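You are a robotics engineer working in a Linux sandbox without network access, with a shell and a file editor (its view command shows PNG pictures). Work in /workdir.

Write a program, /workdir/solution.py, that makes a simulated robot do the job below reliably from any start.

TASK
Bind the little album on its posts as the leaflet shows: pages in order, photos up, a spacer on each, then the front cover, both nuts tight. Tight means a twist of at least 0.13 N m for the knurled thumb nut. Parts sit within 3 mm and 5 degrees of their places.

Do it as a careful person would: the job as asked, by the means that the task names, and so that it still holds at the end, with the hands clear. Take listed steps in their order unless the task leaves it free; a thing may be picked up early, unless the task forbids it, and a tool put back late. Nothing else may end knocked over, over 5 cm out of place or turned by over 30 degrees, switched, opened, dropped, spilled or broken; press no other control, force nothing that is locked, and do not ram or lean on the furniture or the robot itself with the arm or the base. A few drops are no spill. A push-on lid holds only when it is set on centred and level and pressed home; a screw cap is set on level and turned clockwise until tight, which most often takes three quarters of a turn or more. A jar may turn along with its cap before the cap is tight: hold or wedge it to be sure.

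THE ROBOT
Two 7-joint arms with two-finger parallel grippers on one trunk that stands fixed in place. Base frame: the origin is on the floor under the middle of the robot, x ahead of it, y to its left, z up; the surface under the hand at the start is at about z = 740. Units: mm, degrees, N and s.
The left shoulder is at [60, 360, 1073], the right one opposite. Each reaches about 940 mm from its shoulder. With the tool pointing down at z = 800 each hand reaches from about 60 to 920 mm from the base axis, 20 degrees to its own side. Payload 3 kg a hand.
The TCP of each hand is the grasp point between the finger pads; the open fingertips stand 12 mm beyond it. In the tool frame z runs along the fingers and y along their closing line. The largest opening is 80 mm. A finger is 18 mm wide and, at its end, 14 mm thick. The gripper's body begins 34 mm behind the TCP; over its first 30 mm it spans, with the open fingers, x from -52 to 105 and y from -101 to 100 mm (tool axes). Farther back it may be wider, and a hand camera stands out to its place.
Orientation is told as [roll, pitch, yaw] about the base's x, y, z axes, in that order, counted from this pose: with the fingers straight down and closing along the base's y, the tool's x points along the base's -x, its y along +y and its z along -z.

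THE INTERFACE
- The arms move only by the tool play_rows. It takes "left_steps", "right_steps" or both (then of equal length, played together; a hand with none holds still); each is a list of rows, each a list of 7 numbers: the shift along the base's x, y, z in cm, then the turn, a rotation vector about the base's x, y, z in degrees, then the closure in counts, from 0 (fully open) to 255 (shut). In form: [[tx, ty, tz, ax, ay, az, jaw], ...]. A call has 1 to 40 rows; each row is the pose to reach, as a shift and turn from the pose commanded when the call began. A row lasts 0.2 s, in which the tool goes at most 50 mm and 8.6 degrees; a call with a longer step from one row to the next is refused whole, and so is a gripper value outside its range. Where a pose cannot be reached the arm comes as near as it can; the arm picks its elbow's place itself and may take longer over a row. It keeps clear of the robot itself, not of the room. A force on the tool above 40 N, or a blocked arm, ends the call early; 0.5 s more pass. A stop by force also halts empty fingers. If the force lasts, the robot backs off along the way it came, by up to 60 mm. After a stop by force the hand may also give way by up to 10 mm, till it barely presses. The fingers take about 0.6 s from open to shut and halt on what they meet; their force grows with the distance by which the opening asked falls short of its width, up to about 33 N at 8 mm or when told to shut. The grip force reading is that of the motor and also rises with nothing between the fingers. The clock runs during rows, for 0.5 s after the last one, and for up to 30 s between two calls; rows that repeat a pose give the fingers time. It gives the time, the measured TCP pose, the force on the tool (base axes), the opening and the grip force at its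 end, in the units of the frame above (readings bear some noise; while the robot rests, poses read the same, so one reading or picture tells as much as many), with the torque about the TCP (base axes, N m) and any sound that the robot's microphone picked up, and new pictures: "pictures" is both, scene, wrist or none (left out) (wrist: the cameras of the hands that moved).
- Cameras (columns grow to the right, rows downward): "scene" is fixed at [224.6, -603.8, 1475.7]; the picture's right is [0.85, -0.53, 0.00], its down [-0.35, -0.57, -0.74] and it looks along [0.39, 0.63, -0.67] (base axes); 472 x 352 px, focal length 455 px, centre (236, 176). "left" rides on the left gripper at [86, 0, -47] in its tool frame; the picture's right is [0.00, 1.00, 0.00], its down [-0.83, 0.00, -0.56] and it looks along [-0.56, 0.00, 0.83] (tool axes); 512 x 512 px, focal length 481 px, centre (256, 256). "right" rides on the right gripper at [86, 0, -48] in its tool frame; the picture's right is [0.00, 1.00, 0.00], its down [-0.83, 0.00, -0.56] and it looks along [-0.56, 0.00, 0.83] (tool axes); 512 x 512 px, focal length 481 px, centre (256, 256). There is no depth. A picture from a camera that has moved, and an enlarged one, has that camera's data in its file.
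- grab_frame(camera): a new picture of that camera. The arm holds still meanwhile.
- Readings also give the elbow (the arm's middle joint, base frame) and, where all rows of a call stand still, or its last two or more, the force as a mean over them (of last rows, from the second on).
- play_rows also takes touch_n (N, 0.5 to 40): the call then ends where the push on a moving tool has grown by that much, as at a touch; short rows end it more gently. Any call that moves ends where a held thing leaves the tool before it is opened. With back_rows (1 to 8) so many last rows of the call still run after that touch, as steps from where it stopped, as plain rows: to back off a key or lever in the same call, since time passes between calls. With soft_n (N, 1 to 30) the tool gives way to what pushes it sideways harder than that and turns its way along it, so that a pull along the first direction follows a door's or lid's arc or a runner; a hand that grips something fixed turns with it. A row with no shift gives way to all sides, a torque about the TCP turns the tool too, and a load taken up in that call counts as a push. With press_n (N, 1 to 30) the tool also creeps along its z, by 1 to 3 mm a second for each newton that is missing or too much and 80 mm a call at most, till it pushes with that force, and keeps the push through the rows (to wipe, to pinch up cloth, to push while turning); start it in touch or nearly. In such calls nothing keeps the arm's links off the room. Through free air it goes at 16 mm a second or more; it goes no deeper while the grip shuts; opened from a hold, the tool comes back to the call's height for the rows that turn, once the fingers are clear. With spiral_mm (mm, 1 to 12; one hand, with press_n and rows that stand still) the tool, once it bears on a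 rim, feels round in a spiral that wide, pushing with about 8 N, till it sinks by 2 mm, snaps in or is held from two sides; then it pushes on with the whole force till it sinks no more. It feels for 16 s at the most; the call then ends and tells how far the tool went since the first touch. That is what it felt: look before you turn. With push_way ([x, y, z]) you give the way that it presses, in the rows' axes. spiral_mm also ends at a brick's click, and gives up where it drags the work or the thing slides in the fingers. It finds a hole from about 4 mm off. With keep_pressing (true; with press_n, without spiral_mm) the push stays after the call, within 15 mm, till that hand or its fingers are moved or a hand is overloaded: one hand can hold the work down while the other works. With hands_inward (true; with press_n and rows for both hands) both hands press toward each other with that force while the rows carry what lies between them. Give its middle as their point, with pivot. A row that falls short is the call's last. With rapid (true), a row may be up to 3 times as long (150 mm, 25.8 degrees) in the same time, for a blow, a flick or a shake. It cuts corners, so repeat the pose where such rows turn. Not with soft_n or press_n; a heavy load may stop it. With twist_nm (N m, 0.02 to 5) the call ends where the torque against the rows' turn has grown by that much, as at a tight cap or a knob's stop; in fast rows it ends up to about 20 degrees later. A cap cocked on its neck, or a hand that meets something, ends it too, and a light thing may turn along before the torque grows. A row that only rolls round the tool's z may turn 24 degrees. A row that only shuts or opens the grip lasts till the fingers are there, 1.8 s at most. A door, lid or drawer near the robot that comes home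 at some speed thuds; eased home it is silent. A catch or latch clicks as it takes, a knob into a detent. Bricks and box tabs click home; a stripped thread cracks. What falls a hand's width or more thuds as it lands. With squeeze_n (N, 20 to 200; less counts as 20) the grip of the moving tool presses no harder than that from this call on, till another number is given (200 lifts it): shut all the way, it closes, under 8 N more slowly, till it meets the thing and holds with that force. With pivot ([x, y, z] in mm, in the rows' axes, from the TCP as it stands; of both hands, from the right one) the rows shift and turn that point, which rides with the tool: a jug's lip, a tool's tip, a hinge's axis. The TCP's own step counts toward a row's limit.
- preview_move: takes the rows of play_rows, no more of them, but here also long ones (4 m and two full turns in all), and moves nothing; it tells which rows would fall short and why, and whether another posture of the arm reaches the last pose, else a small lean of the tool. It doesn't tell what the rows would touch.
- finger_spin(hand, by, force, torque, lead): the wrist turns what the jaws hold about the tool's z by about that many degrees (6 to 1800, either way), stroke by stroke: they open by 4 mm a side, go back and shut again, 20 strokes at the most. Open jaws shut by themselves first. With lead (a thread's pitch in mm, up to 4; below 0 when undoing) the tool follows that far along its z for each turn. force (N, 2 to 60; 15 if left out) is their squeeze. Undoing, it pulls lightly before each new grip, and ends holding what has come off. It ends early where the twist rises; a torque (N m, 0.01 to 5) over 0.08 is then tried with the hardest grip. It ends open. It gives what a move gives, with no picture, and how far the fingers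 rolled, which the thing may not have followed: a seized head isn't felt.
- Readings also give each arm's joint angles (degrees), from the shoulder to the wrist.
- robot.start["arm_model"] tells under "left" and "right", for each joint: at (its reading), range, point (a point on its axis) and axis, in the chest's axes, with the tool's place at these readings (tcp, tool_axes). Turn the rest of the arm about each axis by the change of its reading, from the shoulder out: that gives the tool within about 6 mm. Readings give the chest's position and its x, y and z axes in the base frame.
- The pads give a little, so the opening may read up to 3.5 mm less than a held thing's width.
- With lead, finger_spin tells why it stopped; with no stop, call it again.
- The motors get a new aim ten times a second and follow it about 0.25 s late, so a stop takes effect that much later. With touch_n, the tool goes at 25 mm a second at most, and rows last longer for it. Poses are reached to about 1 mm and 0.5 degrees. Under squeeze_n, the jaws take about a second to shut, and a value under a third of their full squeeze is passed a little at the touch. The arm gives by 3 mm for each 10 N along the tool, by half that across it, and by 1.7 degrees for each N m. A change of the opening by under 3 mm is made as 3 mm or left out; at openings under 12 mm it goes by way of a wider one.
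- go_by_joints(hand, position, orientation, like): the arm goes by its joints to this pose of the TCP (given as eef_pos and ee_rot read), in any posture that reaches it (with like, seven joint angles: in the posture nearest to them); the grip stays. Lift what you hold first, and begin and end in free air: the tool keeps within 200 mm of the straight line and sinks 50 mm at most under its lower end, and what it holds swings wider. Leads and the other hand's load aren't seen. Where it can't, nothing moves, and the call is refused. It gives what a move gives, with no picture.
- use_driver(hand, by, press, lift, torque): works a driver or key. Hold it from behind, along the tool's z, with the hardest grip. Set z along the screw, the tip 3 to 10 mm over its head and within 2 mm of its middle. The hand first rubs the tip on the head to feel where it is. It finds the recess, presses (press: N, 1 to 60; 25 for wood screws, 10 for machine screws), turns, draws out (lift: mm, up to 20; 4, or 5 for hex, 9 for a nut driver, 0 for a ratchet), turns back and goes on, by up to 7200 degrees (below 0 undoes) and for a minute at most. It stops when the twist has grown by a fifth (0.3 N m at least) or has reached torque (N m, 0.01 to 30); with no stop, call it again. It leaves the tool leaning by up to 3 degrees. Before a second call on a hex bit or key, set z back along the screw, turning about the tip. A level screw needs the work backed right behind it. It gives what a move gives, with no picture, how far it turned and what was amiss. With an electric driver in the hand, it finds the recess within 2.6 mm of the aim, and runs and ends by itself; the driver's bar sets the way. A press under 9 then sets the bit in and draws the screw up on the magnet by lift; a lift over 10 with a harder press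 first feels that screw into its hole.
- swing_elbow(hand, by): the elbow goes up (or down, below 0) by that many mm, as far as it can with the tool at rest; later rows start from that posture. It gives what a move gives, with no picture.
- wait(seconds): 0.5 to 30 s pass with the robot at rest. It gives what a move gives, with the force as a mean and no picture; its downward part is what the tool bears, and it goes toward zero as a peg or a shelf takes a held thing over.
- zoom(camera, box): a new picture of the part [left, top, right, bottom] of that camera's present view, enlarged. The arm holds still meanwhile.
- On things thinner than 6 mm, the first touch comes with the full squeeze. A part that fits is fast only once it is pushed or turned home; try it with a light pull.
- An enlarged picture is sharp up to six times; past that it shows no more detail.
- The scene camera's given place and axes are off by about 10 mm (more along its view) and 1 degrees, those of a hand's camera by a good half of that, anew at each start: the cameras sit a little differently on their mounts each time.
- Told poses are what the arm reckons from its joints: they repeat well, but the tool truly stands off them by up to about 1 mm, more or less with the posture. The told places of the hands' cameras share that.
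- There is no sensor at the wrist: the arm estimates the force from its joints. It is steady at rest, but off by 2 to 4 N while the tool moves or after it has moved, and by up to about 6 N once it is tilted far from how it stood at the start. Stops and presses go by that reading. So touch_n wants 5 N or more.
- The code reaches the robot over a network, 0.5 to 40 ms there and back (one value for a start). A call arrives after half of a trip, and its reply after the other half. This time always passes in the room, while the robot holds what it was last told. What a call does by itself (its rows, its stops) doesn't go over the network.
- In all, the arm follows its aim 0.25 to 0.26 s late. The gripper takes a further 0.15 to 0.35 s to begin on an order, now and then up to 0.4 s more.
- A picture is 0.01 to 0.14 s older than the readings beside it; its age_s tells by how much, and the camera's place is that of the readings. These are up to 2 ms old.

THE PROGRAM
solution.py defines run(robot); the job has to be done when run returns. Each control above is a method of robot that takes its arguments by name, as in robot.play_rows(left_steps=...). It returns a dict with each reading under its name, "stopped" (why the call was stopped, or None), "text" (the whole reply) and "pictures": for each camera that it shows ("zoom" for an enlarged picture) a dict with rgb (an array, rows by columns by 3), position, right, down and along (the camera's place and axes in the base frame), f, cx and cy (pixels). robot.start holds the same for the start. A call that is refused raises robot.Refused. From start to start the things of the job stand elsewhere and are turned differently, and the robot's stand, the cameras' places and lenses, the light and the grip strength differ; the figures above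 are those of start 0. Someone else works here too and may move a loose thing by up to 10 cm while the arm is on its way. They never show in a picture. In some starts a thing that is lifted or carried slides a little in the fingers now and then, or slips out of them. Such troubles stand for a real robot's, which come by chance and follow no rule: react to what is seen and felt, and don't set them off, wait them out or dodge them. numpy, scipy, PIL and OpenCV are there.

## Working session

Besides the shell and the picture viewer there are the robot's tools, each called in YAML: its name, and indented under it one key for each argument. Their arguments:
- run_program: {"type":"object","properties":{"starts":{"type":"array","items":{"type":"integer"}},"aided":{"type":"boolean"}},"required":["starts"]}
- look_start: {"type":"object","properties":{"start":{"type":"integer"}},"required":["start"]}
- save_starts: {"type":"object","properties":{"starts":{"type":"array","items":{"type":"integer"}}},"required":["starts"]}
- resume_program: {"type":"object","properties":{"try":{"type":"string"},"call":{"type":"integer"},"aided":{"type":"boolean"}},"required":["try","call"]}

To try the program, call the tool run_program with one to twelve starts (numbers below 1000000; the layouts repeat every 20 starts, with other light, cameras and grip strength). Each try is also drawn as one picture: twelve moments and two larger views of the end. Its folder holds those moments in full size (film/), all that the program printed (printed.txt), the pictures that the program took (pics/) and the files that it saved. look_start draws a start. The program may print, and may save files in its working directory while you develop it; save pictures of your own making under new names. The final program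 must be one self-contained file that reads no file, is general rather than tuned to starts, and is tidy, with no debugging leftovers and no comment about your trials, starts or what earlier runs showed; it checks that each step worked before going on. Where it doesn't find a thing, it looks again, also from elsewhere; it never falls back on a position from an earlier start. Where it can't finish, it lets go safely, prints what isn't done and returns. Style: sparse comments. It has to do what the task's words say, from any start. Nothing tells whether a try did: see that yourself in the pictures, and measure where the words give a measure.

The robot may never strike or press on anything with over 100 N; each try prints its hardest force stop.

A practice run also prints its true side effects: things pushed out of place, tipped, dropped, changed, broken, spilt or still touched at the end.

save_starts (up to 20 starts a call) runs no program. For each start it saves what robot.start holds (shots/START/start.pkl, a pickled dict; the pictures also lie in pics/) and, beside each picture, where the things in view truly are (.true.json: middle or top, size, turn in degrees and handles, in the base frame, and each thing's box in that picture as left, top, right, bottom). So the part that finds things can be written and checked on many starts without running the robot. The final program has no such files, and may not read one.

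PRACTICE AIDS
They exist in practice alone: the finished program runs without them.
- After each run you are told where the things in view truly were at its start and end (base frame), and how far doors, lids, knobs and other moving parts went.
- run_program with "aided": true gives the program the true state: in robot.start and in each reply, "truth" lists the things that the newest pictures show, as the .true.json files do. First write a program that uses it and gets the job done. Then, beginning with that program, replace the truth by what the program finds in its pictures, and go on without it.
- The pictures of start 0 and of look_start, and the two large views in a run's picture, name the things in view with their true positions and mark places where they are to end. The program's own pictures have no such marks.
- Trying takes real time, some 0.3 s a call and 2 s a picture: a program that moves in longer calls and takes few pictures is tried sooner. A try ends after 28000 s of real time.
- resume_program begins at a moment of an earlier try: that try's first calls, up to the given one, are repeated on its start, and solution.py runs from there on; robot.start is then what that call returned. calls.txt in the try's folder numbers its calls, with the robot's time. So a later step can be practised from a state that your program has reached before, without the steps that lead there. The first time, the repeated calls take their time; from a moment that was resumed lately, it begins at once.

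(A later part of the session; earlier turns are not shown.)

View /workdir/runs/044_start88/film.png

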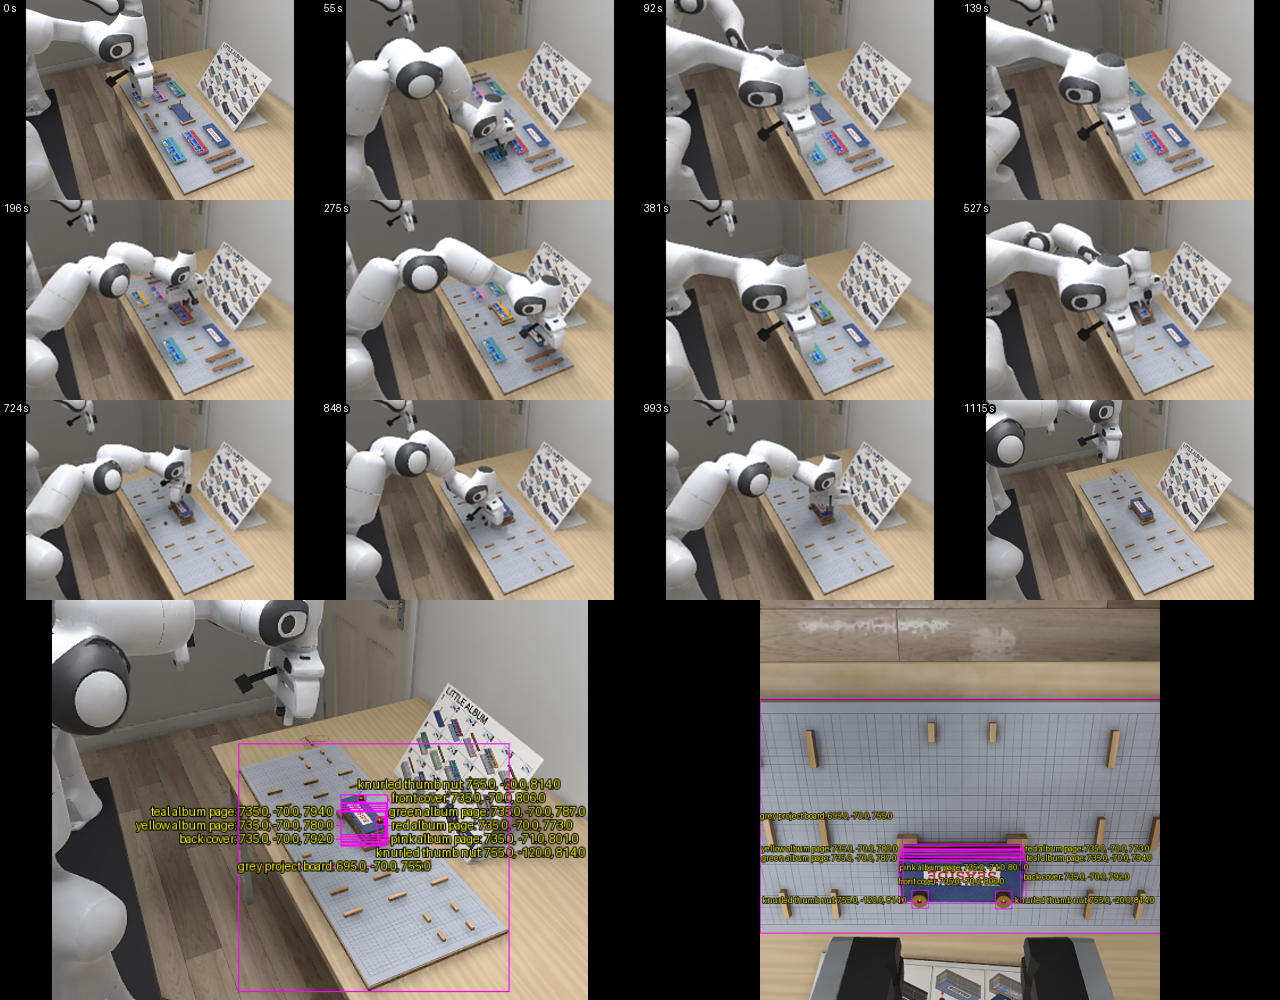

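View /workdir/runs/044_start126/film.png

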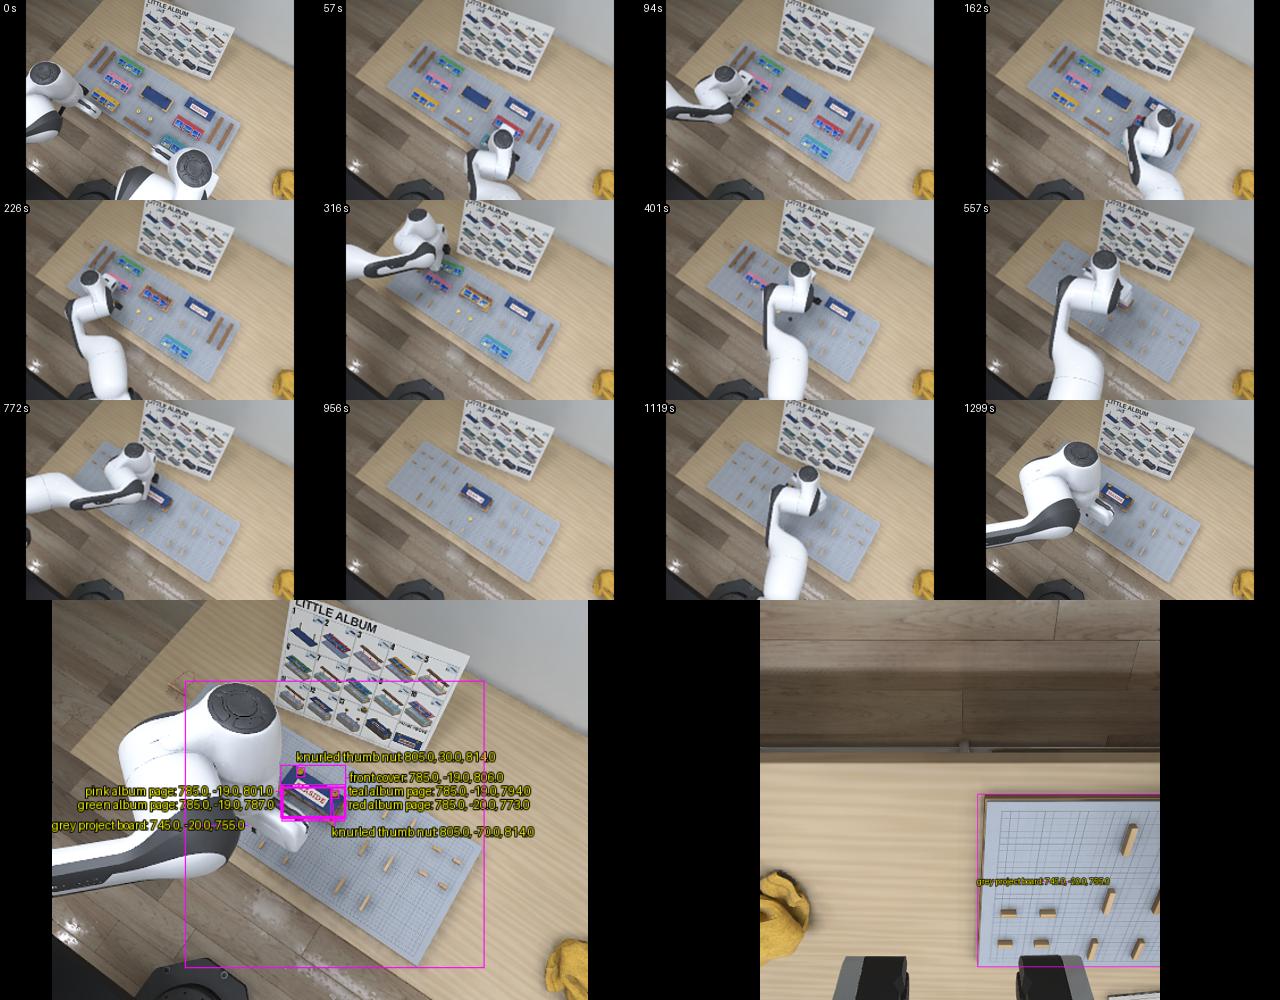

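```bash
cd /workdir; sed -n 1,620p solution.py
```

```text
import contextlib
import functools
import itertools

import numpy as np
import cv2
from scipy.ndimage import uniform_filter1d
from scipy.spatial import cKDTree
from scipy.spatial.transform import Rotation

# Part frame: origin under the middle, x along the length, y toward the holes, z up. Sizes in mm.
LENGTH, HOLE_X, HOLE_R = 148.0, 50.0, 3.3
POST_R, POST_TOP = 2.5, 52.0
NUT_R, NUT_H, BORE_R = 9.0, 11.0, 2.8
PHOTO = 4.0
PAGES = ('red', 'yellow', 'green', 'teal', 'pink')
# log(R/G), log(B/G) after balancing on the grey board
TINT = {'red': (0.88, 0.02), 'yellow': (0.27, -1.02), 'green': (-0.49, -0.54), 'teal': (-0.63, 0.01),
        'pink': (0.44, 0.12), 'spacer': (0.31, -0.39), 'cover': (-0.24, 0.38), 'back': (-0.24, 0.38),
        'nut': (0.25, -0.95)}
UNDERSIDE = {kind: kind + ' underside' for kind in PAGES + ('cover',)}
COARSE, FINE = (7, 4, 2.5, 1.6, 1.0, 0.7), (1.8, 1.2, 0.8, 0.6)
DOWN = np.diag([-1.0, 1.0, -1.0])
UP = np.array([0.0, 0.0, 1.0])


def length_of(kind):
    return 2 * NUT_R if kind == 'nut' else LENGTH


def width_of(kind):
    return {'spacer': 18.0, 'nut': 2 * NUT_R}.get(kind, 58.0)


def thickness_of(kind):
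    return {'spacer': 4.0, 'nut': NUT_H, 'cover': 3.5, 'back': 3.5}.get(kind.split()[0], 3.0)


def hole_y(kind):
    return 0.0 if kind in ('spacer', 'nut') else 20.0


def pose(p=(0, 0, 0), R=None):
    T = np.eye(4)
    T[:3, 3] = p
    if R is not None:
        T[:3, :3] = R
    return T


def turn(axis, degrees):
    axis = np.asarray(axis, float)
    return Rotation.from_rotvec(axis / np.linalg.norm(axis) * degrees, degrees=True).as_matrix()


def twist(v):
    return pose(v[:3], Rotation.from_rotvec(v[3:], degrees=True).as_matrix())


def untwist(T):
    return np.r_[T[:3, 3], Rotation.from_matrix(T[:3, :3]).as_rotvec(degrees=True)]


def inv(T):
    return pose(-T[:3, :3].T @ T[:3, 3], T[:3, :3].T)


def apply(T, P):
    return np.asarray(P, float) @ T[:3, :3].T + T[:3, 3]


def unit(v):
    v = np.asarray(v, float)
    return v / (np.linalg.norm(v, axis=-1, keepdims=True) + 1e-12)


def heading(T):
    return np.degrees(np.arctan2(T[1, 0], T[0, 0]))


def tilt(T):
    return np.degrees(np.arccos(min(1.0, abs(T[2, 2]))))


def wrap(degrees):
    return (degrees + 180.0) % 360.0 - 180.0


def chroma(rgb):
    c = np.log(np.maximum(rgb, 0) + 4.0)
    return np.stack([c[..., 0] - c[..., 1], c[..., 2] - c[..., 1]], -1)


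def likeness(rgb, kind):
    c, kind = chroma(rgb), kind.split()[0]
    t = np.array(TINT[kind]) * 0.95
    size = np.linalg.norm(t)
    along = c @ t / size
    across = np.abs(c[..., 0] * t[1] - c[..., 1] * t[0]) / size
    strong = np.clip((along / size - 0.3) / 0.35, 0, 1)
    if kind not in ('red', 'yellow', 'nut'):
        strong = strong * np.clip(((3.2 if kind in ('cover', 'back') else 2.2) - along / size) / 0.5, 0, 1)
    return (strong * np.exp(-(across / (0.04 + 0.26 * np.abs(along))) ** 4)).astype(np.float32)


def board_grey(rgb, guess=None):
    """The board's colour in a picture: the bluest of the big dull patches, or the one nearest a guess."""
    px = cv2.resize(rgb, (96, 96), interpolation=cv2.INTER_AREA).reshape(-1, 3)
    px = px[(px.min(1) > 35) & (px.max(1) < 254)]
    if len(px) < 200:
        return np.zeros(2) if guess is None else guess
    c = chroma(px)
    count, edges, _ = np.histogram2d(c[:, 0], c[:, 1], bins=90, range=[[-0.45, 0.45]] * 2)
    count = cv2.GaussianBlur(count, (0, 0), 1.5)
    peaks = (edges[:-1] + 0.005)[np.argwhere((count == cv2.dilate(count, np.ones((5, 5)))) & (count > 0))]
    share = np.array([(np.linalg.norm(c - p, axis=1) < 0.04).mean() for p in peaks])
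    if guess is None:
        ok = (share > 0.06) & (peaks[:, 1] < 0.25) & (peaks[:, 0] > -0.2)
        rank = peaks[:, 1] - peaks[:, 0] + 0.2 * share
    else:
        off = np.linalg.norm(peaks - guess, axis=1)
        ok = (share > 0.02) & (off < 0.13)
        rank = 0.15 * share - off
    if not ok.any():
        return np.zeros(2) if guess is None else guess
    best = peaks[ok][np.argmax(rank[ok])]
    return c[np.linalg.norm(c - best, axis=1) < 0.04].mean(0)


class View:
    """One picture with its camera. `fix` corrects the told camera pose."""

    def __init__(self, pic, fix=None, grey=None, fingers=None):
        u, _, vt = np.linalg.svd(np.column_stack([pic['right'], pic['down'], pic['along']]))
        self.told = pose(pic['position'], u @ vt)
        self.f, self.c = float(pic['f']), np.array([pic['cx'], pic['cy']], float) - 0.5
        rgb = pic['rgb'].astype(np.float32)
        self.grey = board_grey(rgb, grey)
        gain = np.exp([-self.grey[0], 0.0, -self.grey[1]]).astype(np.float32)
        self.img = cv2.GaussianBlur(rgb * gain, (0, 0), 0.7)
        self.size = np.array(rgb.shape[1::-1])
        self.free = np.ones(rgb.shape[:2], np.uint8)
        self.set_fix(np.eye(4) if fix is None else fix)
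        for corners in fingers or ():
            self.cover_up(corners)

    def set_fix(self, fix):
        self.T = self.told @ fix
        self.eye = self.T[:3, 3]

    def cover_up(self, corners):
        uv = np.clip(self.px(corners), -5000, 5000).astype(np.int32)
        cv2.fillConvexPoly(self.free, cv2.convexHull(uv), 0)

    def depth(self, P):
        return (np.asarray(P) - self.eye) @ self.T[:3, 2]

    def px(self, P):
        Q = (np.asarray(P, float) - self.eye) @ self.T[:3, :3]
        return Q[..., :2] / np.maximum(Q[..., 2:], 1.0) * self.f + self.c

    def hit(self, uv, z):
        d = (np.asarray(uv, float) - self.c) / self.f
        d = np.concatenate([d, np.ones(d.shape[:-1] + (1,))], -1) @ self.T[:3, :3].T
        return self.eye + d * ((z - self.eye[2]) / np.minimum(d[..., 2:], -0.2))

    def at(self, uv):
        m = np.clip(uv, -10, 4000).astype(np.float32).reshape(-1, uv.shape[-2], 2)
        return cv2.remap(self.img, m, None, cv2.INTER_LINEAR, borderMode=cv2.BORDER_REPLICATE).reshape(
            uv.shape[:-1] + (3,))

    def shows(self, uv, P=None):
        """Which pixels are in the picture, and either clear of the fingers or those of points P before them."""
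        inside = np.all((uv >= 2) & (uv <= self.size - 3), -1)
        ij = np.clip(np.round(uv), 0, self.size - 1).astype(int)
        before = False if P is None else (P - self.tool[:3, 3]) @ self.tool[:3, 0] > 13
        return inside & ((self.free[ij[..., 1], ij[..., 0]] > 0) | before)

    def plan(self, centre, half, z, step):
        """The picture laid flat on the plane at height z: points, colours and where they are seen."""
        g = np.arange(-round(half / step), round(half / step) + 1) * step
        P = np.stack(np.meshgrid(centre[0] + g, centre[1] + g, [z], indexing='ij'), -1)[:, :, 0]
        uv = self.px(P)
        return P, self.at(uv), self.shows(uv) & (self.depth(P) > 20)


def stencil(kind, x, y):
    """Masks in the part frame: bare face, pictured face, and the ring around the part."""
    if kind == 'nut':
        r = np.hypot(x, y)
        return r < NUT_R - 1, np.zeros(x.shape, bool), (r > NUT_R + 7) & (r < NUT_R + 13)
    out = np.maximum(np.abs(x) - LENGTH / 2, np.abs(y) - width_of(kind) / 2)
    ring = (out > 3) & (out < 12)
    if kind in PAGES:
        marked = (np.abs(x) < 66) & (y > -24) & (y < 5)
        bare = (out < -1) & ((y > 10) | (np.abs(x) > 69))
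    elif kind == 'cover':
        marked = (np.abs(x) < 42) & (y > -19) & (y < 3)
        bare = (out < -1) & ((np.abs(x) > 47) | (y > 8) | (y < -23))
    else:
        marked = np.zeros(x.shape, bool)
        bare = out < -1
    return bare, marked, ring


def spot_parts(view, kind, centre, half, z, most, step, least=0.3):
    """Rough poses of flat parts of one kind around a centre, best first, as (score, pose)."""
    size = length_of(kind) / 2 + 18
    P, rgb, seen = view.plan(centre, half + size, z + thickness_of(kind) / 2, step)
    seen = seen.astype(np.float32)
    like = likeness(rgb, kind) * seen
    if like.sum() * step ** 2 < 120:
        return []
    c = chroma(rgb)
    if kind in PAGES:
        mark = np.clip((c[..., 1] - c[..., 0] - 0.2) / 0.3, 0, 1).astype(np.float32) * seen * (1 - like)
    else:
        mark = seen - like
    n = int(size / step)
    gx, gy = np.meshgrid(*[np.arange(-n, n + 1) * step] * 2, indexing='ij')
    best = np.full(seen.shape, -1.0, np.float32)
    best_angle = np.zeros(seen.shape, np.float32)

    def mean(img, mask):
        k = mask.astype(np.float32) / mask.sum()
        share = cv2.filter2D(seen, -1, k, borderType=cv2.BORDER_CONSTANT)
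        return cv2.filter2D(img, -1, k, borderType=cv2.BORDER_CONSTANT) / np.maximum(share, 0.55)

    for angle in np.arange(0, {'spacer': 180, 'back': 180, 'nut': 1}.get(kind, 360), 5.0):
        ca, sa = np.cos(np.radians(angle)), np.sin(np.radians(angle))
        bare, marked, ring = stencil(kind, gx * ca + gy * sa, gy * ca - gx * sa)
        score = mean(like, bare)
        if marked.any():
            score = score * (0.45 + 0.55 * np.minimum(mean(mark, marked) / 0.6, 1))
        score = score - 1.3 * mean(like, ring)
        better = score > best
        best[better], best_angle[better] = score[better], angle
    best[np.abs(P[..., :2] - np.asarray(centre)[:2]).max(-1) > half] = -1
    found = []
    while len(found) < most and best.max() > least:
        i = np.unravel_index(np.argmax(best), best.shape)
        T = pose([P[i][0], P[i][1], z], turn(UP, best_angle[i]))
        found.append((float(best[i]), T))
        local = apply(inv(T), P)
        best[(np.abs(local[..., 0]) < size + 4) & (np.abs(local[..., 1]) < width_of(kind))] = -1
    return found


@functools.cache
def outline(kind):
    """Points on a part's top edges and the way out of the material there; which are on holes, which on photos."""
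    a, b, top = LENGTH / 2, width_of(kind) / 2, thickness_of(kind)
    rows = []
    for s in (-1, 1):
        rows += [(x, s * b, top, 0, s, 0) for x in np.arange(-a + 1, a - 0.9, 2.0)]
        rows += [(s * a, y, top, s, 0, 0) for y in np.arange(-b + 2, b - 1, 2.0)]
        for t in np.arange(24) * np.pi / 12 if kind != 'back' else ():
            rows.append((s * HOLE_X + HOLE_R * np.cos(t), hole_y(kind) + HOLE_R * np.sin(t), top, -np.cos(t), -np.sin(t), 1))
        for middle in (-48, 0, 48) if kind in PAGES else ():
            rows += [(middle + x, -9.5 + s * 16.5, top + PHOTO, 0, s, 2) for x in np.arange(-18, 19, 4.0)]
    rows = np.array(rows)
    return rows[:, :3], rows[:, 3:] * [1, 1, 0], rows[:, 5] == 1, rows[:, 5] == 2


def nut_outline(eye):
    """The same for the silhouette of a nut, seen from `eye` in its own frame."""
    t = np.arange(48) * np.pi / 24
    N = np.c_[np.cos(t), np.sin(t), 0 * t]
    far = ((eye - NUT_R * N) * N).sum(1) < 0
    above = eye[2] > NUT_H / 2
    P = np.r_[(NUT_R - 0.2) * N + np.where(far == above, NUT_H - 0.2, 0.2)[:, None] * UP,
              BORE_R * N[::2] + above * NUT_H * UP]
    N = np.r_[N, -N[::2]]
    along = np.cross(N, UP)
    away = np.hypot(*eye[:2])
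    for s in (-1, 1) if away > 3 * NUT_R else ():
        n = turn(UP, s * np.degrees(np.arccos(NUT_R / away))) @ unit(eye * [1, 1, 0])
        P = np.r_[P, (NUT_R - 0.1) * n + np.arange(1, NUT_H)[:, None] * UP]
        N, along = (np.r_[a, np.tile(b, (len(P) - len(a), 1))] for a, b in ((N, n), (along, UP)))
    return P, N, along


class Edges:
    """Measured edge points: model points P, pixels uv, normals n in the picture and weights w."""

    def __init__(self, view, P, uv, n, w, tried, found):
        self.view, self.found = view, found[tried]
        self.P, self.uv, self.n, self.w = (a[tried & found] for a in (P, uv, n, w))
        self.lengthwise = np.zeros(len(self.found), bool)

    def misfit(self, T):
        return ((self.view.px(apply(T, self.P)) - self.uv) * self.n).sum(1)


def profiles(view, T, P, N, along, reach):
    """Colours along the picture normals of model edge points, within `reach` mm to both sides."""
    W = apply(T, P)
    uv = view.px(W)
    t = unit(view.px(W + 0.1 * along @ T[:3, :3].T) - uv)
    n = np.c_[t[:, 1], -t[:, 0]]
    out = ((view.px(W + 0.1 * N @ T[:3, :3].T) - uv) * n).sum(1) * 10
    n *= np.where(out < 0, -1, 1)[:, None]
    rise = ((view.px(W + 0.1 * T[:3, 2]) - uv) * n).sum(1) * 10
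    half = np.maximum(np.hypot(out * reach, rise * 0.7 * min(reach, 2)), 3.0)
    ok = view.shows(uv - 3 * n, W) & view.shows(uv + 3 * n, W) & (view.depth(W) > 20)
    steps = int(np.ceil(2 * half[ok].max())) + 4 if ok.any() else 5
    s = np.arange(-steps, steps + 1) * 0.5
    line = uv[:, None] + n[:, None] * s[None, :, None]
    colours = sum(view.at(line + k * t[:, None]) for k in (-1.0, 0.0, 1.0)) / 3
    return uv, n, s, colours, (np.abs(s)[None] <= half[:, None]) & view.shows(line, W[:, None]), ok


def peak(g, i):
    rows = np.arange(len(g))
    i = np.clip(i, 1, g.shape[1] - 2)
    a, b, c = g[rows, i - 1], g[rows, i], g[rows, i + 1]
    return i + np.clip(0.5 * (a - c) / np.minimum(a - 2 * b + c, -1e-6), -1, 1)


def slope(colours):
    d = np.zeros_like(colours)
    d[:, 2:-2] = colours[:, 4:] - colours[:, :-4]
    return d


def colour_end(like, within, k):
    total = np.pad(np.cumsum(like, 1), ((0, 0), (k, k)), mode='edge')
    g = (2 * total[:, k:-k] - total[:, :-2 * k] - total[:, 2 * k:]) / k * within
    return np.roll(g, 1, 1) / 2 + g / 2


def nut_edges(view, T, reach):
    P, N, along = nut_outline(apply(inv(T), view.eye))
    uv, n, s, colours, within, ok = profiles(view, T, P, N, along, reach)
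    if reach > 2:
        ok &= np.hypot(P[:, 0], P[:, 1]) > 2 * BORE_R
    brass = colours @ np.float32([0.6, 0.4, -1.0])
    g = colour_end(brass, within, 4) * (np.roll(likeness(colours, 'nut'), 5, 1) > 0.2)
    uv = uv + n * (s[0] + 0.5 * peak(g, g.argmax(1)))[:, None]
    return Edges(view, P, uv, n, np.ones(len(P)), ok, g.max(1) > 5)


def part_edges(view, kind, T, reach):
    """Far off, the part's edge is where its colour ends; near, a clear step at or before that place."""
    if kind == 'nut':
        return nut_edges(view, T, reach)
    P, N, hole, photo = outline(kind)
    eye = apply(inv(T), view.eye)
    # the colour of pages and spacers goes on down their sides; that of the covers doesn't
    facing = (((eye - P) * N).sum(1) > 0) & ~hole & (kind.split()[0] not in ('cover', 'back'))
    P = np.where((facing & ~photo)[:, None], P * [1, 1, 0] + 0.3 * UP, P)
    uv, n, s, colours, within, ok = profiles(view, T, P, N, np.cross(N, UP), reach)
    zoom = view.f / np.maximum(view.depth(apply(T, P)), 20)
    ok &= ~photo | (~facing & (zoom > 3))
    if kind in PAGES:
        bare = 3 - PHOTO * (eye[1] + 26) / max(eye[2] - 7, 1)
        ok &= (P[:, 1] > -28.9) | (np.abs(P[:, 0]) > 70) | (bare * zoom > 6) | (zoom <= 3)
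    like = likeness(colours, kind)
    if reach > 2:
        like[photo] = 1 - like[photo]
        g = colour_end(like, within, 9)
        i = g.argmax(1)
        ok &= ~hole & ~(photo & (N[:, 1] < 0))
        good = g.max(1) > 0.35
    else:
        light = colours[photo].min(2)
        like[photo] = light > 0.7 * light.max(1, keepdims=True)
        g = np.linalg.norm(slope(colours), axis=2)
        g[photo] *= slope(light) < 0
        top = (g >= np.roll(g, 1, 1)) & (g > np.roll(g, -1, 1)) & within & (np.roll(like, 5, 1) > 0.25)
        top[facing] &= (np.roll(like, -4, 1) < 0.8 * np.roll(like, 5, 1))[facing]
        strong = top & (g > np.maximum(0.4 * (g * top).max(1, keepdims=True), 7.0))
        i = np.where(facing, (g * strong).argmax(1), strong.argmax(1))
        good = strong.any(1)
    uv = uv + n * (s[0] + 0.5 * peak(g, i))[:, None]
    edges = Edges(view, P, uv, n, np.where(facing, 0.4, 1.0), ok, good)
    edges.lengthwise = np.abs(N[ok, 0]) > 0.45
    return edges


def solve(residuals, prior, sigma, scale, rounds=6):
    """Robust Gauss-Newton from zero. residuals(x) gives pixels and weights; x is drawn toward prior."""
    x = np.zeros(len(sigma))
    for _ in range(rounds):
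        r, w = residuals(x)
        J = np.column_stack([(residuals(x + 1e-3 * e)[0] - r) * 1e3 for e in np.eye(len(x))])
        w = w / (1 + (r / scale) ** 2) ** 2 / 2.0 ** 2
        H = J.T @ (J * w[:, None]) + np.diag(1 / sigma ** 2)
        x = x - np.linalg.solve(H, J.T @ (w * r) + (x - prior) / sigma ** 2)
    return x


def stack_up(edges, T):
    return np.concatenate([e.misfit(T) for e in edges]), np.concatenate([e.w for e in edges])


def refine(measure, T0, sigma, reaches, least=30):
    """Fits a pose to the edges that measure(T, reach) finds. Gives the pose and the share of edges that fit."""
    T, sigma = T0, np.array(sigma, float)
    for reach in reaches:
        edges = measure(T, reach)
        zoom = np.mean([e.view.f / max(e.view.depth(T[:3, 3]), 50) for e in edges])
        if sum(len(e.P) for e in edges) >= 8:
            T = T @ twist(solve(lambda v: stack_up(edges, T @ twist(v)), untwist(inv(T) @ T0), sigma,
                                max(1.2, 0.7 * reach * zoom)))
    fits = np.concatenate([e.found for e in edges])
    fits[fits.copy()] = np.abs(stack_up(edges, T)[0]) < max(1.0, 0.3 * zoom)
    lengthwise = np.concatenate([e.lengthwise for e in edges])
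    share = fits.sum() / max(least, len(fits))
    return T, min(share, 0.25 + fits[lengthwise].mean()) if lengthwise.any() else share


@functools.cache
def probes(kind):
    """Points on and around a part's top face, in groups, and what its colour counts in each group."""
    a, b = length_of(kind) / 2, width_of(kind) / 2
    x, y = np.random.default_rng(0).uniform(-1, 1, (2, 20000)) * [[a + 13], [b + 13]]
    bare, marked, ring = stencil(kind, x, y)
    ends = (np.abs(x) > a - 10) & (np.abs(y) < b)
    groups = [(bare, 0.7), (bare & ends, 0.3), (ring, -0.7), (ring & ends, -0.3), (marked, -0.4)]
    picks = [(np.flatnonzero(mask)[:int(110 * abs(weight))], weight) for mask, weight in groups if mask.any()]
    i = np.concatenate([i for i, _ in picks])
    member = np.repeat(np.eye(len(picks)), [len(i) for i, _ in picks], 0)
    z = NUT_H / 2 if kind == 'nut' else thickness_of(kind)
    return np.c_[x[i], y[i], np.full(len(i), z)], member, np.array([weight for _, weight in picks])


@functools.lru_cache(10)
def colour_map(view, kind):
    return cv2.GaussianBlur(likeness(view.img, kind), (0, 0), 2)


def hunt(views, kind, T, spread, count=1500, most=8):
    """Likely poses of a part within a spread (mm and degrees) of a guess, by its colour alone, as (score, pose)."""
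    P, member, weights = probes(kind)
    corners = np.array([(x, y, 0) for x in (-1, 1) for y in (-1, 1)]) * [length_of(kind) / 2, width_of(kind) / 2, 0]
    likes = [colour_map(view, kind) for view in views]
    rng, spread = np.random.default_rng(0), np.array(spread, float)

    def axes(v):
        return (Rotation.from_rotvec(v[:, 3:] * [0, 0, 1], degrees=True) *
                Rotation.from_rotvec(v[:, 3:] * [1, 1, 0], degrees=True)).as_matrix()

    def placed(v, points):
        return apply(T, points @ axes(v).transpose(0, 2, 1) + v[:, None, :3])

    def rate(v):
        X, (middle, over), scores, facing = placed(v, P), placed(v, np.outer((0, 1), UP)).swapaxes(0, 1), [], []
        for view, like in zip(views, likes):
            uv = view.px(X)
            seen = view.shows(uv, X)
            ij = np.clip(uv, 0, view.size - 1).astype(int)
            doubt = 0.12 * member.sum(0)
            share = ((like[ij[..., 1], ij[..., 0]] * seen) @ member + 0.3 * doubt) / (seen @ member + doubt)
            scores.append(share @ weights)
            facing.append(np.clip(((over - middle) * unit(view.eye - middle)).sum(1), 0.15, 0.7) ** 2)
        return np.average(scores, 0, facing)

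    def leaders(v, score, n, apart):
        C, left, kept = placed(v, corners), score.copy(), []
        while len(kept) < n and left.max() > -9:
            kept.append(left.argmax())
            left[np.linalg.norm(C - C[kept[-1]], axis=2).max(1) < apart] = -9
        return kept

    v = rng.uniform(-1, 1, (count, 6)) * spread
    for step in (10, 6, 4, 2, 0):
        score = np.concatenate([rate(v[i:i + 1000]) for i in range(0, len(v), 1000)])
        kept = leaders(v, score, 40 if step else most, max(step, 6))
        v, score = v[kept], score[kept]
        if step:
            jitter = rng.normal(size=(25 * len(v), 6)) * np.minimum(0.7 * step, spread)
            v = np.r_[v, np.clip(np.repeat(v, 25, 0) + jitter, -spread, spread)]
    return [(s, T @ pose(x[:3], R)) for s, x, R in zip(score, v, axes(v))]


def quads(view, kind):
    """Poses of a flat part that fit the four corners of one of the biggest patches of its colour."""
    patches = cv2.morphologyEx(np.uint8(likeness(view.img, kind) > 0.5), cv2.MORPH_OPEN, np.ones((3, 3)))
    corners = np.array([(1, 1, 0), (1, -1, 0), (-1, -1, 0), (-1, 1, 0)]) * [LENGTH / 2, width_of(kind) / 2, 0]
    lens = np.array([[view.f, 0, view.c[0]], [0, view.f, view.c[1]], [0, 0, 1]])
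    hulls = map(cv2.convexHull, cv2.findContours(patches, cv2.RETR_EXTERNAL, cv2.CHAIN_APPROX_SIMPLE)[0])
    for hull in sorted((h for h in hulls if len(h) > 3 and cv2.contourArea(h) > 800), key=cv2.contourArea)[-3:]:
        uv = cv2.approxPolyN(np.float32(hull), 4).reshape(4, 2).astype(float)
        for first in (0, 1):
            solutions = cv2.solvePnPGeneric(corners, np.roll(uv, first, 0), lens, None, flags=cv2.SOLVEPNP_IPPE)
            for r, t, miss in zip(*solutions[1:]):
                if miss < 8:
                    T = view.T @ pose(t.ravel(), cv2.Rodrigues(r)[0])
                    yield T @ pose(R=turn([1, 0, 0], 180 * (T[2, 2] < 0)))


def fit_part(views, kind, T, sigma, reaches=COARSE, spread=None):
    """Fits a part's pose from a guess. While the fit is poor, it also starts from likely poses within a spread."""
    def fit(start, steps):
        return refine(lambda X, reach: [part_edges(view, kind, X, reach) for view in views], start, sigma, steps,
                      15 if kind == 'nut' else 30)

    best = fit(T, reaches)
    for _, start in hunt(views, kind, T, spread) if spread and best[1] < 0.7 else ():
        other = fit(start, COARSE[1:])
        if other[1] > best[1] + 0.05:
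            best = other
        if best[1] > 0.7:
            break
    return best


def fit_held(view, kind, H):
    """Fits a part in the fingers. It is taken to have slid along its length only where the picture clearly says so."""
    T = view.tool @ H
    if kind == 'nut':
        return fit_part([view], kind, T, (0.6, 0.6, 2, 3, 3, 0.1), (4, 2.5, 1.5, 1.0))
    roll = np.degrees(np.arcsin(abs(H[2, 1])))
    sigma, reaches = np.array([0.5, 1, 3, 0.7 + 0.2 * roll, 4, 0.3]), (1.8,) + FINE
    still = fit_part([view], kind, T, sigma, reaches)
    slid = fit_part([view], kind, T, sigma + [5, 0, 0, 0, 0, 0], reaches, (35, 0.5, 9, 1 + roll, 25, 0.5))
    return slid if slid[1] > still[1] + 0.1 else still


def post_edges(view, T, posts, low, reach):
    """The middle lines of posts above height `low` of the album."""
    P = np.array([(x, hole_y('back'), z) for x in posts for z in np.arange(low + 1.5, POST_TOP - 2, 0.7)])
    side = unit(np.cross(UP, P - apply(inv(T), view.eye)))
    uv, n, s, colours, within, ok = profiles(view, T, P, side, np.tile(UP, (len(P), 1)), reach + POST_R + 0.5)
    r = 2 * np.abs(((view.px(apply(T, P + POST_R * side)) - uv) * n).sum(1))
    g = np.minimum(np.linalg.norm(slope(colours), axis=2), 60) * within
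    brass = likeness(colours, 'nut')
    k = np.arange(len(s))
    score = np.zeros_like(g)
    for i in np.flatnonzero(ok):
        a, b = np.interp(k - r[i], k, g[i]), np.interp(k + r[i], k, g[i])
        score[i] = (np.sqrt(a * b) + 0.15 * (a + b)) * uniform_filter1d(brass[i], 2 * int(r[i]) + 1)
    uv = uv + n * (s[0] + 0.5 * peak(score, score.argmax(1)))[:, None]
    return Edges(view, P, uv, n, np.ones(len(P)), ok, score.max(1) > 6)


def page_order(view, foot):
    """The pages in the order of the leaflet's steps. A step shows its new page, with its photos, in full colour."""
    uv = np.stack(np.meshgrid(*[np.arange(n) for n in view.size]), -1)
    ray = np.dstack([(uv - view.c) / view.f, np.ones(uv.shape[:2])]) @ view.T[:3, :3].T
    across, high = ray[..., 1] / ray[..., 0], ray[..., 2] / ray[..., 0]
    free = (view.eye[2] + high * (foot[0] - view.eye[0]) > foot[2]) & (view.free > 0)
    c = chroma(view.img) + [-0.05, 0.1]

    def glow(tint, spread):
        along = np.maximum(c @ unit(tint), 0)
        off = np.linalg.norm(c - along[..., None] * unit(tint), axis=2) / (along + 1e-3)
        full = np.minimum(along / np.linalg.norm(tint), 1) ** 3 * np.exp(-(off / spread) ** 2)
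        return cv2.GaussianBlur((full * free).astype(np.float32), (0, 0), 11)

    photos = glow((-0.7, 0.55), 0.35)
    places = {}
    for kind in PAGES:
        score = np.sqrt(glow(TINT[kind], 0.22) * photos)
        for _, _, at in places.values():
            score[np.linalg.norm(uv - at, axis=2) < 50] = 0
        i = np.unravel_index(score.argmax(), score.shape)
        if score.max() < max(0.004, 1.3 * score[np.linalg.norm(uv - uv[i], axis=2) > 45].max()):
            return None
        places[kind] = across[i], np.arctan(high[i]), uv[i]
    heights = np.sort([place[1] for place in places.values()])
    split = heights[np.diff(heights).argmax()]
    return sorted(PAGES, key=lambda kind: (places[kind][1] <= split, -places[kind][0]))


SIDE = {'left': 1.0, 'right': -1.0}
TIPS = 12.0
# the hand camera's nominal pose in the tool frame
MOUNT = {hand: pose([85.9, 0.05, z], np.column_stack([[0, 1, 0], unit([-0.8268, 0, -0.5625]), unit([-0.5625, 0, 0.8268])]))
         for hand, z in (('left', -47.2), ('right', -47.9))}
STRETCH = 712.0
SHORT = 'out of reach'


def attitude(yaw, lean=(0, 0)):
    """Tool axes: turned by yaw about the vertical, then leaning by a level rotation vector."""
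    return Rotation.from_rotvec([lean[0], lean[1], 0], degrees=True).as_matrix() @ turn(UP, yaw) @ DOWN


def yaw_and_lean(R):
    axis = np.cross(-UP, R[:, 2])
    lean = unit(axis)[:2] * np.degrees(np.arccos(np.clip(-R[2, 2], -1, 1)))
    return heading(attitude(0, lean).T @ R) * -1, lean


class Arm:
    """One arm. Poses are 4 x 4, in the frame in which its camera's place is told."""

    def __init__(self, robot, hand):
        self.robot, self.hand, self.side = robot, hand, SIDE[hand]
        start = robot.start
        self.shoulder = np.array(start['chest position']) + np.array(start['arm_model'][hand]['point'][0])
        self.roll_range = start['arm_model'][hand]['range'][6]
        self.shift, self.skew, self.looks = np.zeros(3), np.zeros(3), 0
        self.fix, self.grey = np.eye(4), None
        self.floor, self.album = BOARD_Z, None
        self.take(start)
        self.note_camera(start['pictures'][hand])
        self.aim = self.tool
        self.jaw = self.counts(self.width)

    @staticmethod
    def counts(width):
        return float(np.clip(round(255 * (1 - width / 80)), 0, 255))

    def take(self, reply):
        self.reply = reply
        R = Rotation.from_euler('xyz', reply[self.hand + '_ee_rot'], degrees=True).as_matrix() @ DOWN
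        self.reading = pose(reply[self.hand + '_eef_pos'], R)
        self.width = reply[self.hand + '_width']
        self.torque = reply[self.hand + '_torque'][2]
        self.joints = np.array(reply[self.hand + '_joint angles'])

    @property
    def tool(self):
        return pose(self.reading[:3, 3] + self.shift, twist(np.r_[0, 0, 0, self.skew])[:3, :3] @ self.reading[:3, :3])

    def note_camera(self, pic):
        T = pose(pic['position'], np.column_stack([pic['right'], pic['down'], pic['along']])) @ inv(MOUNT[self.hand])
```

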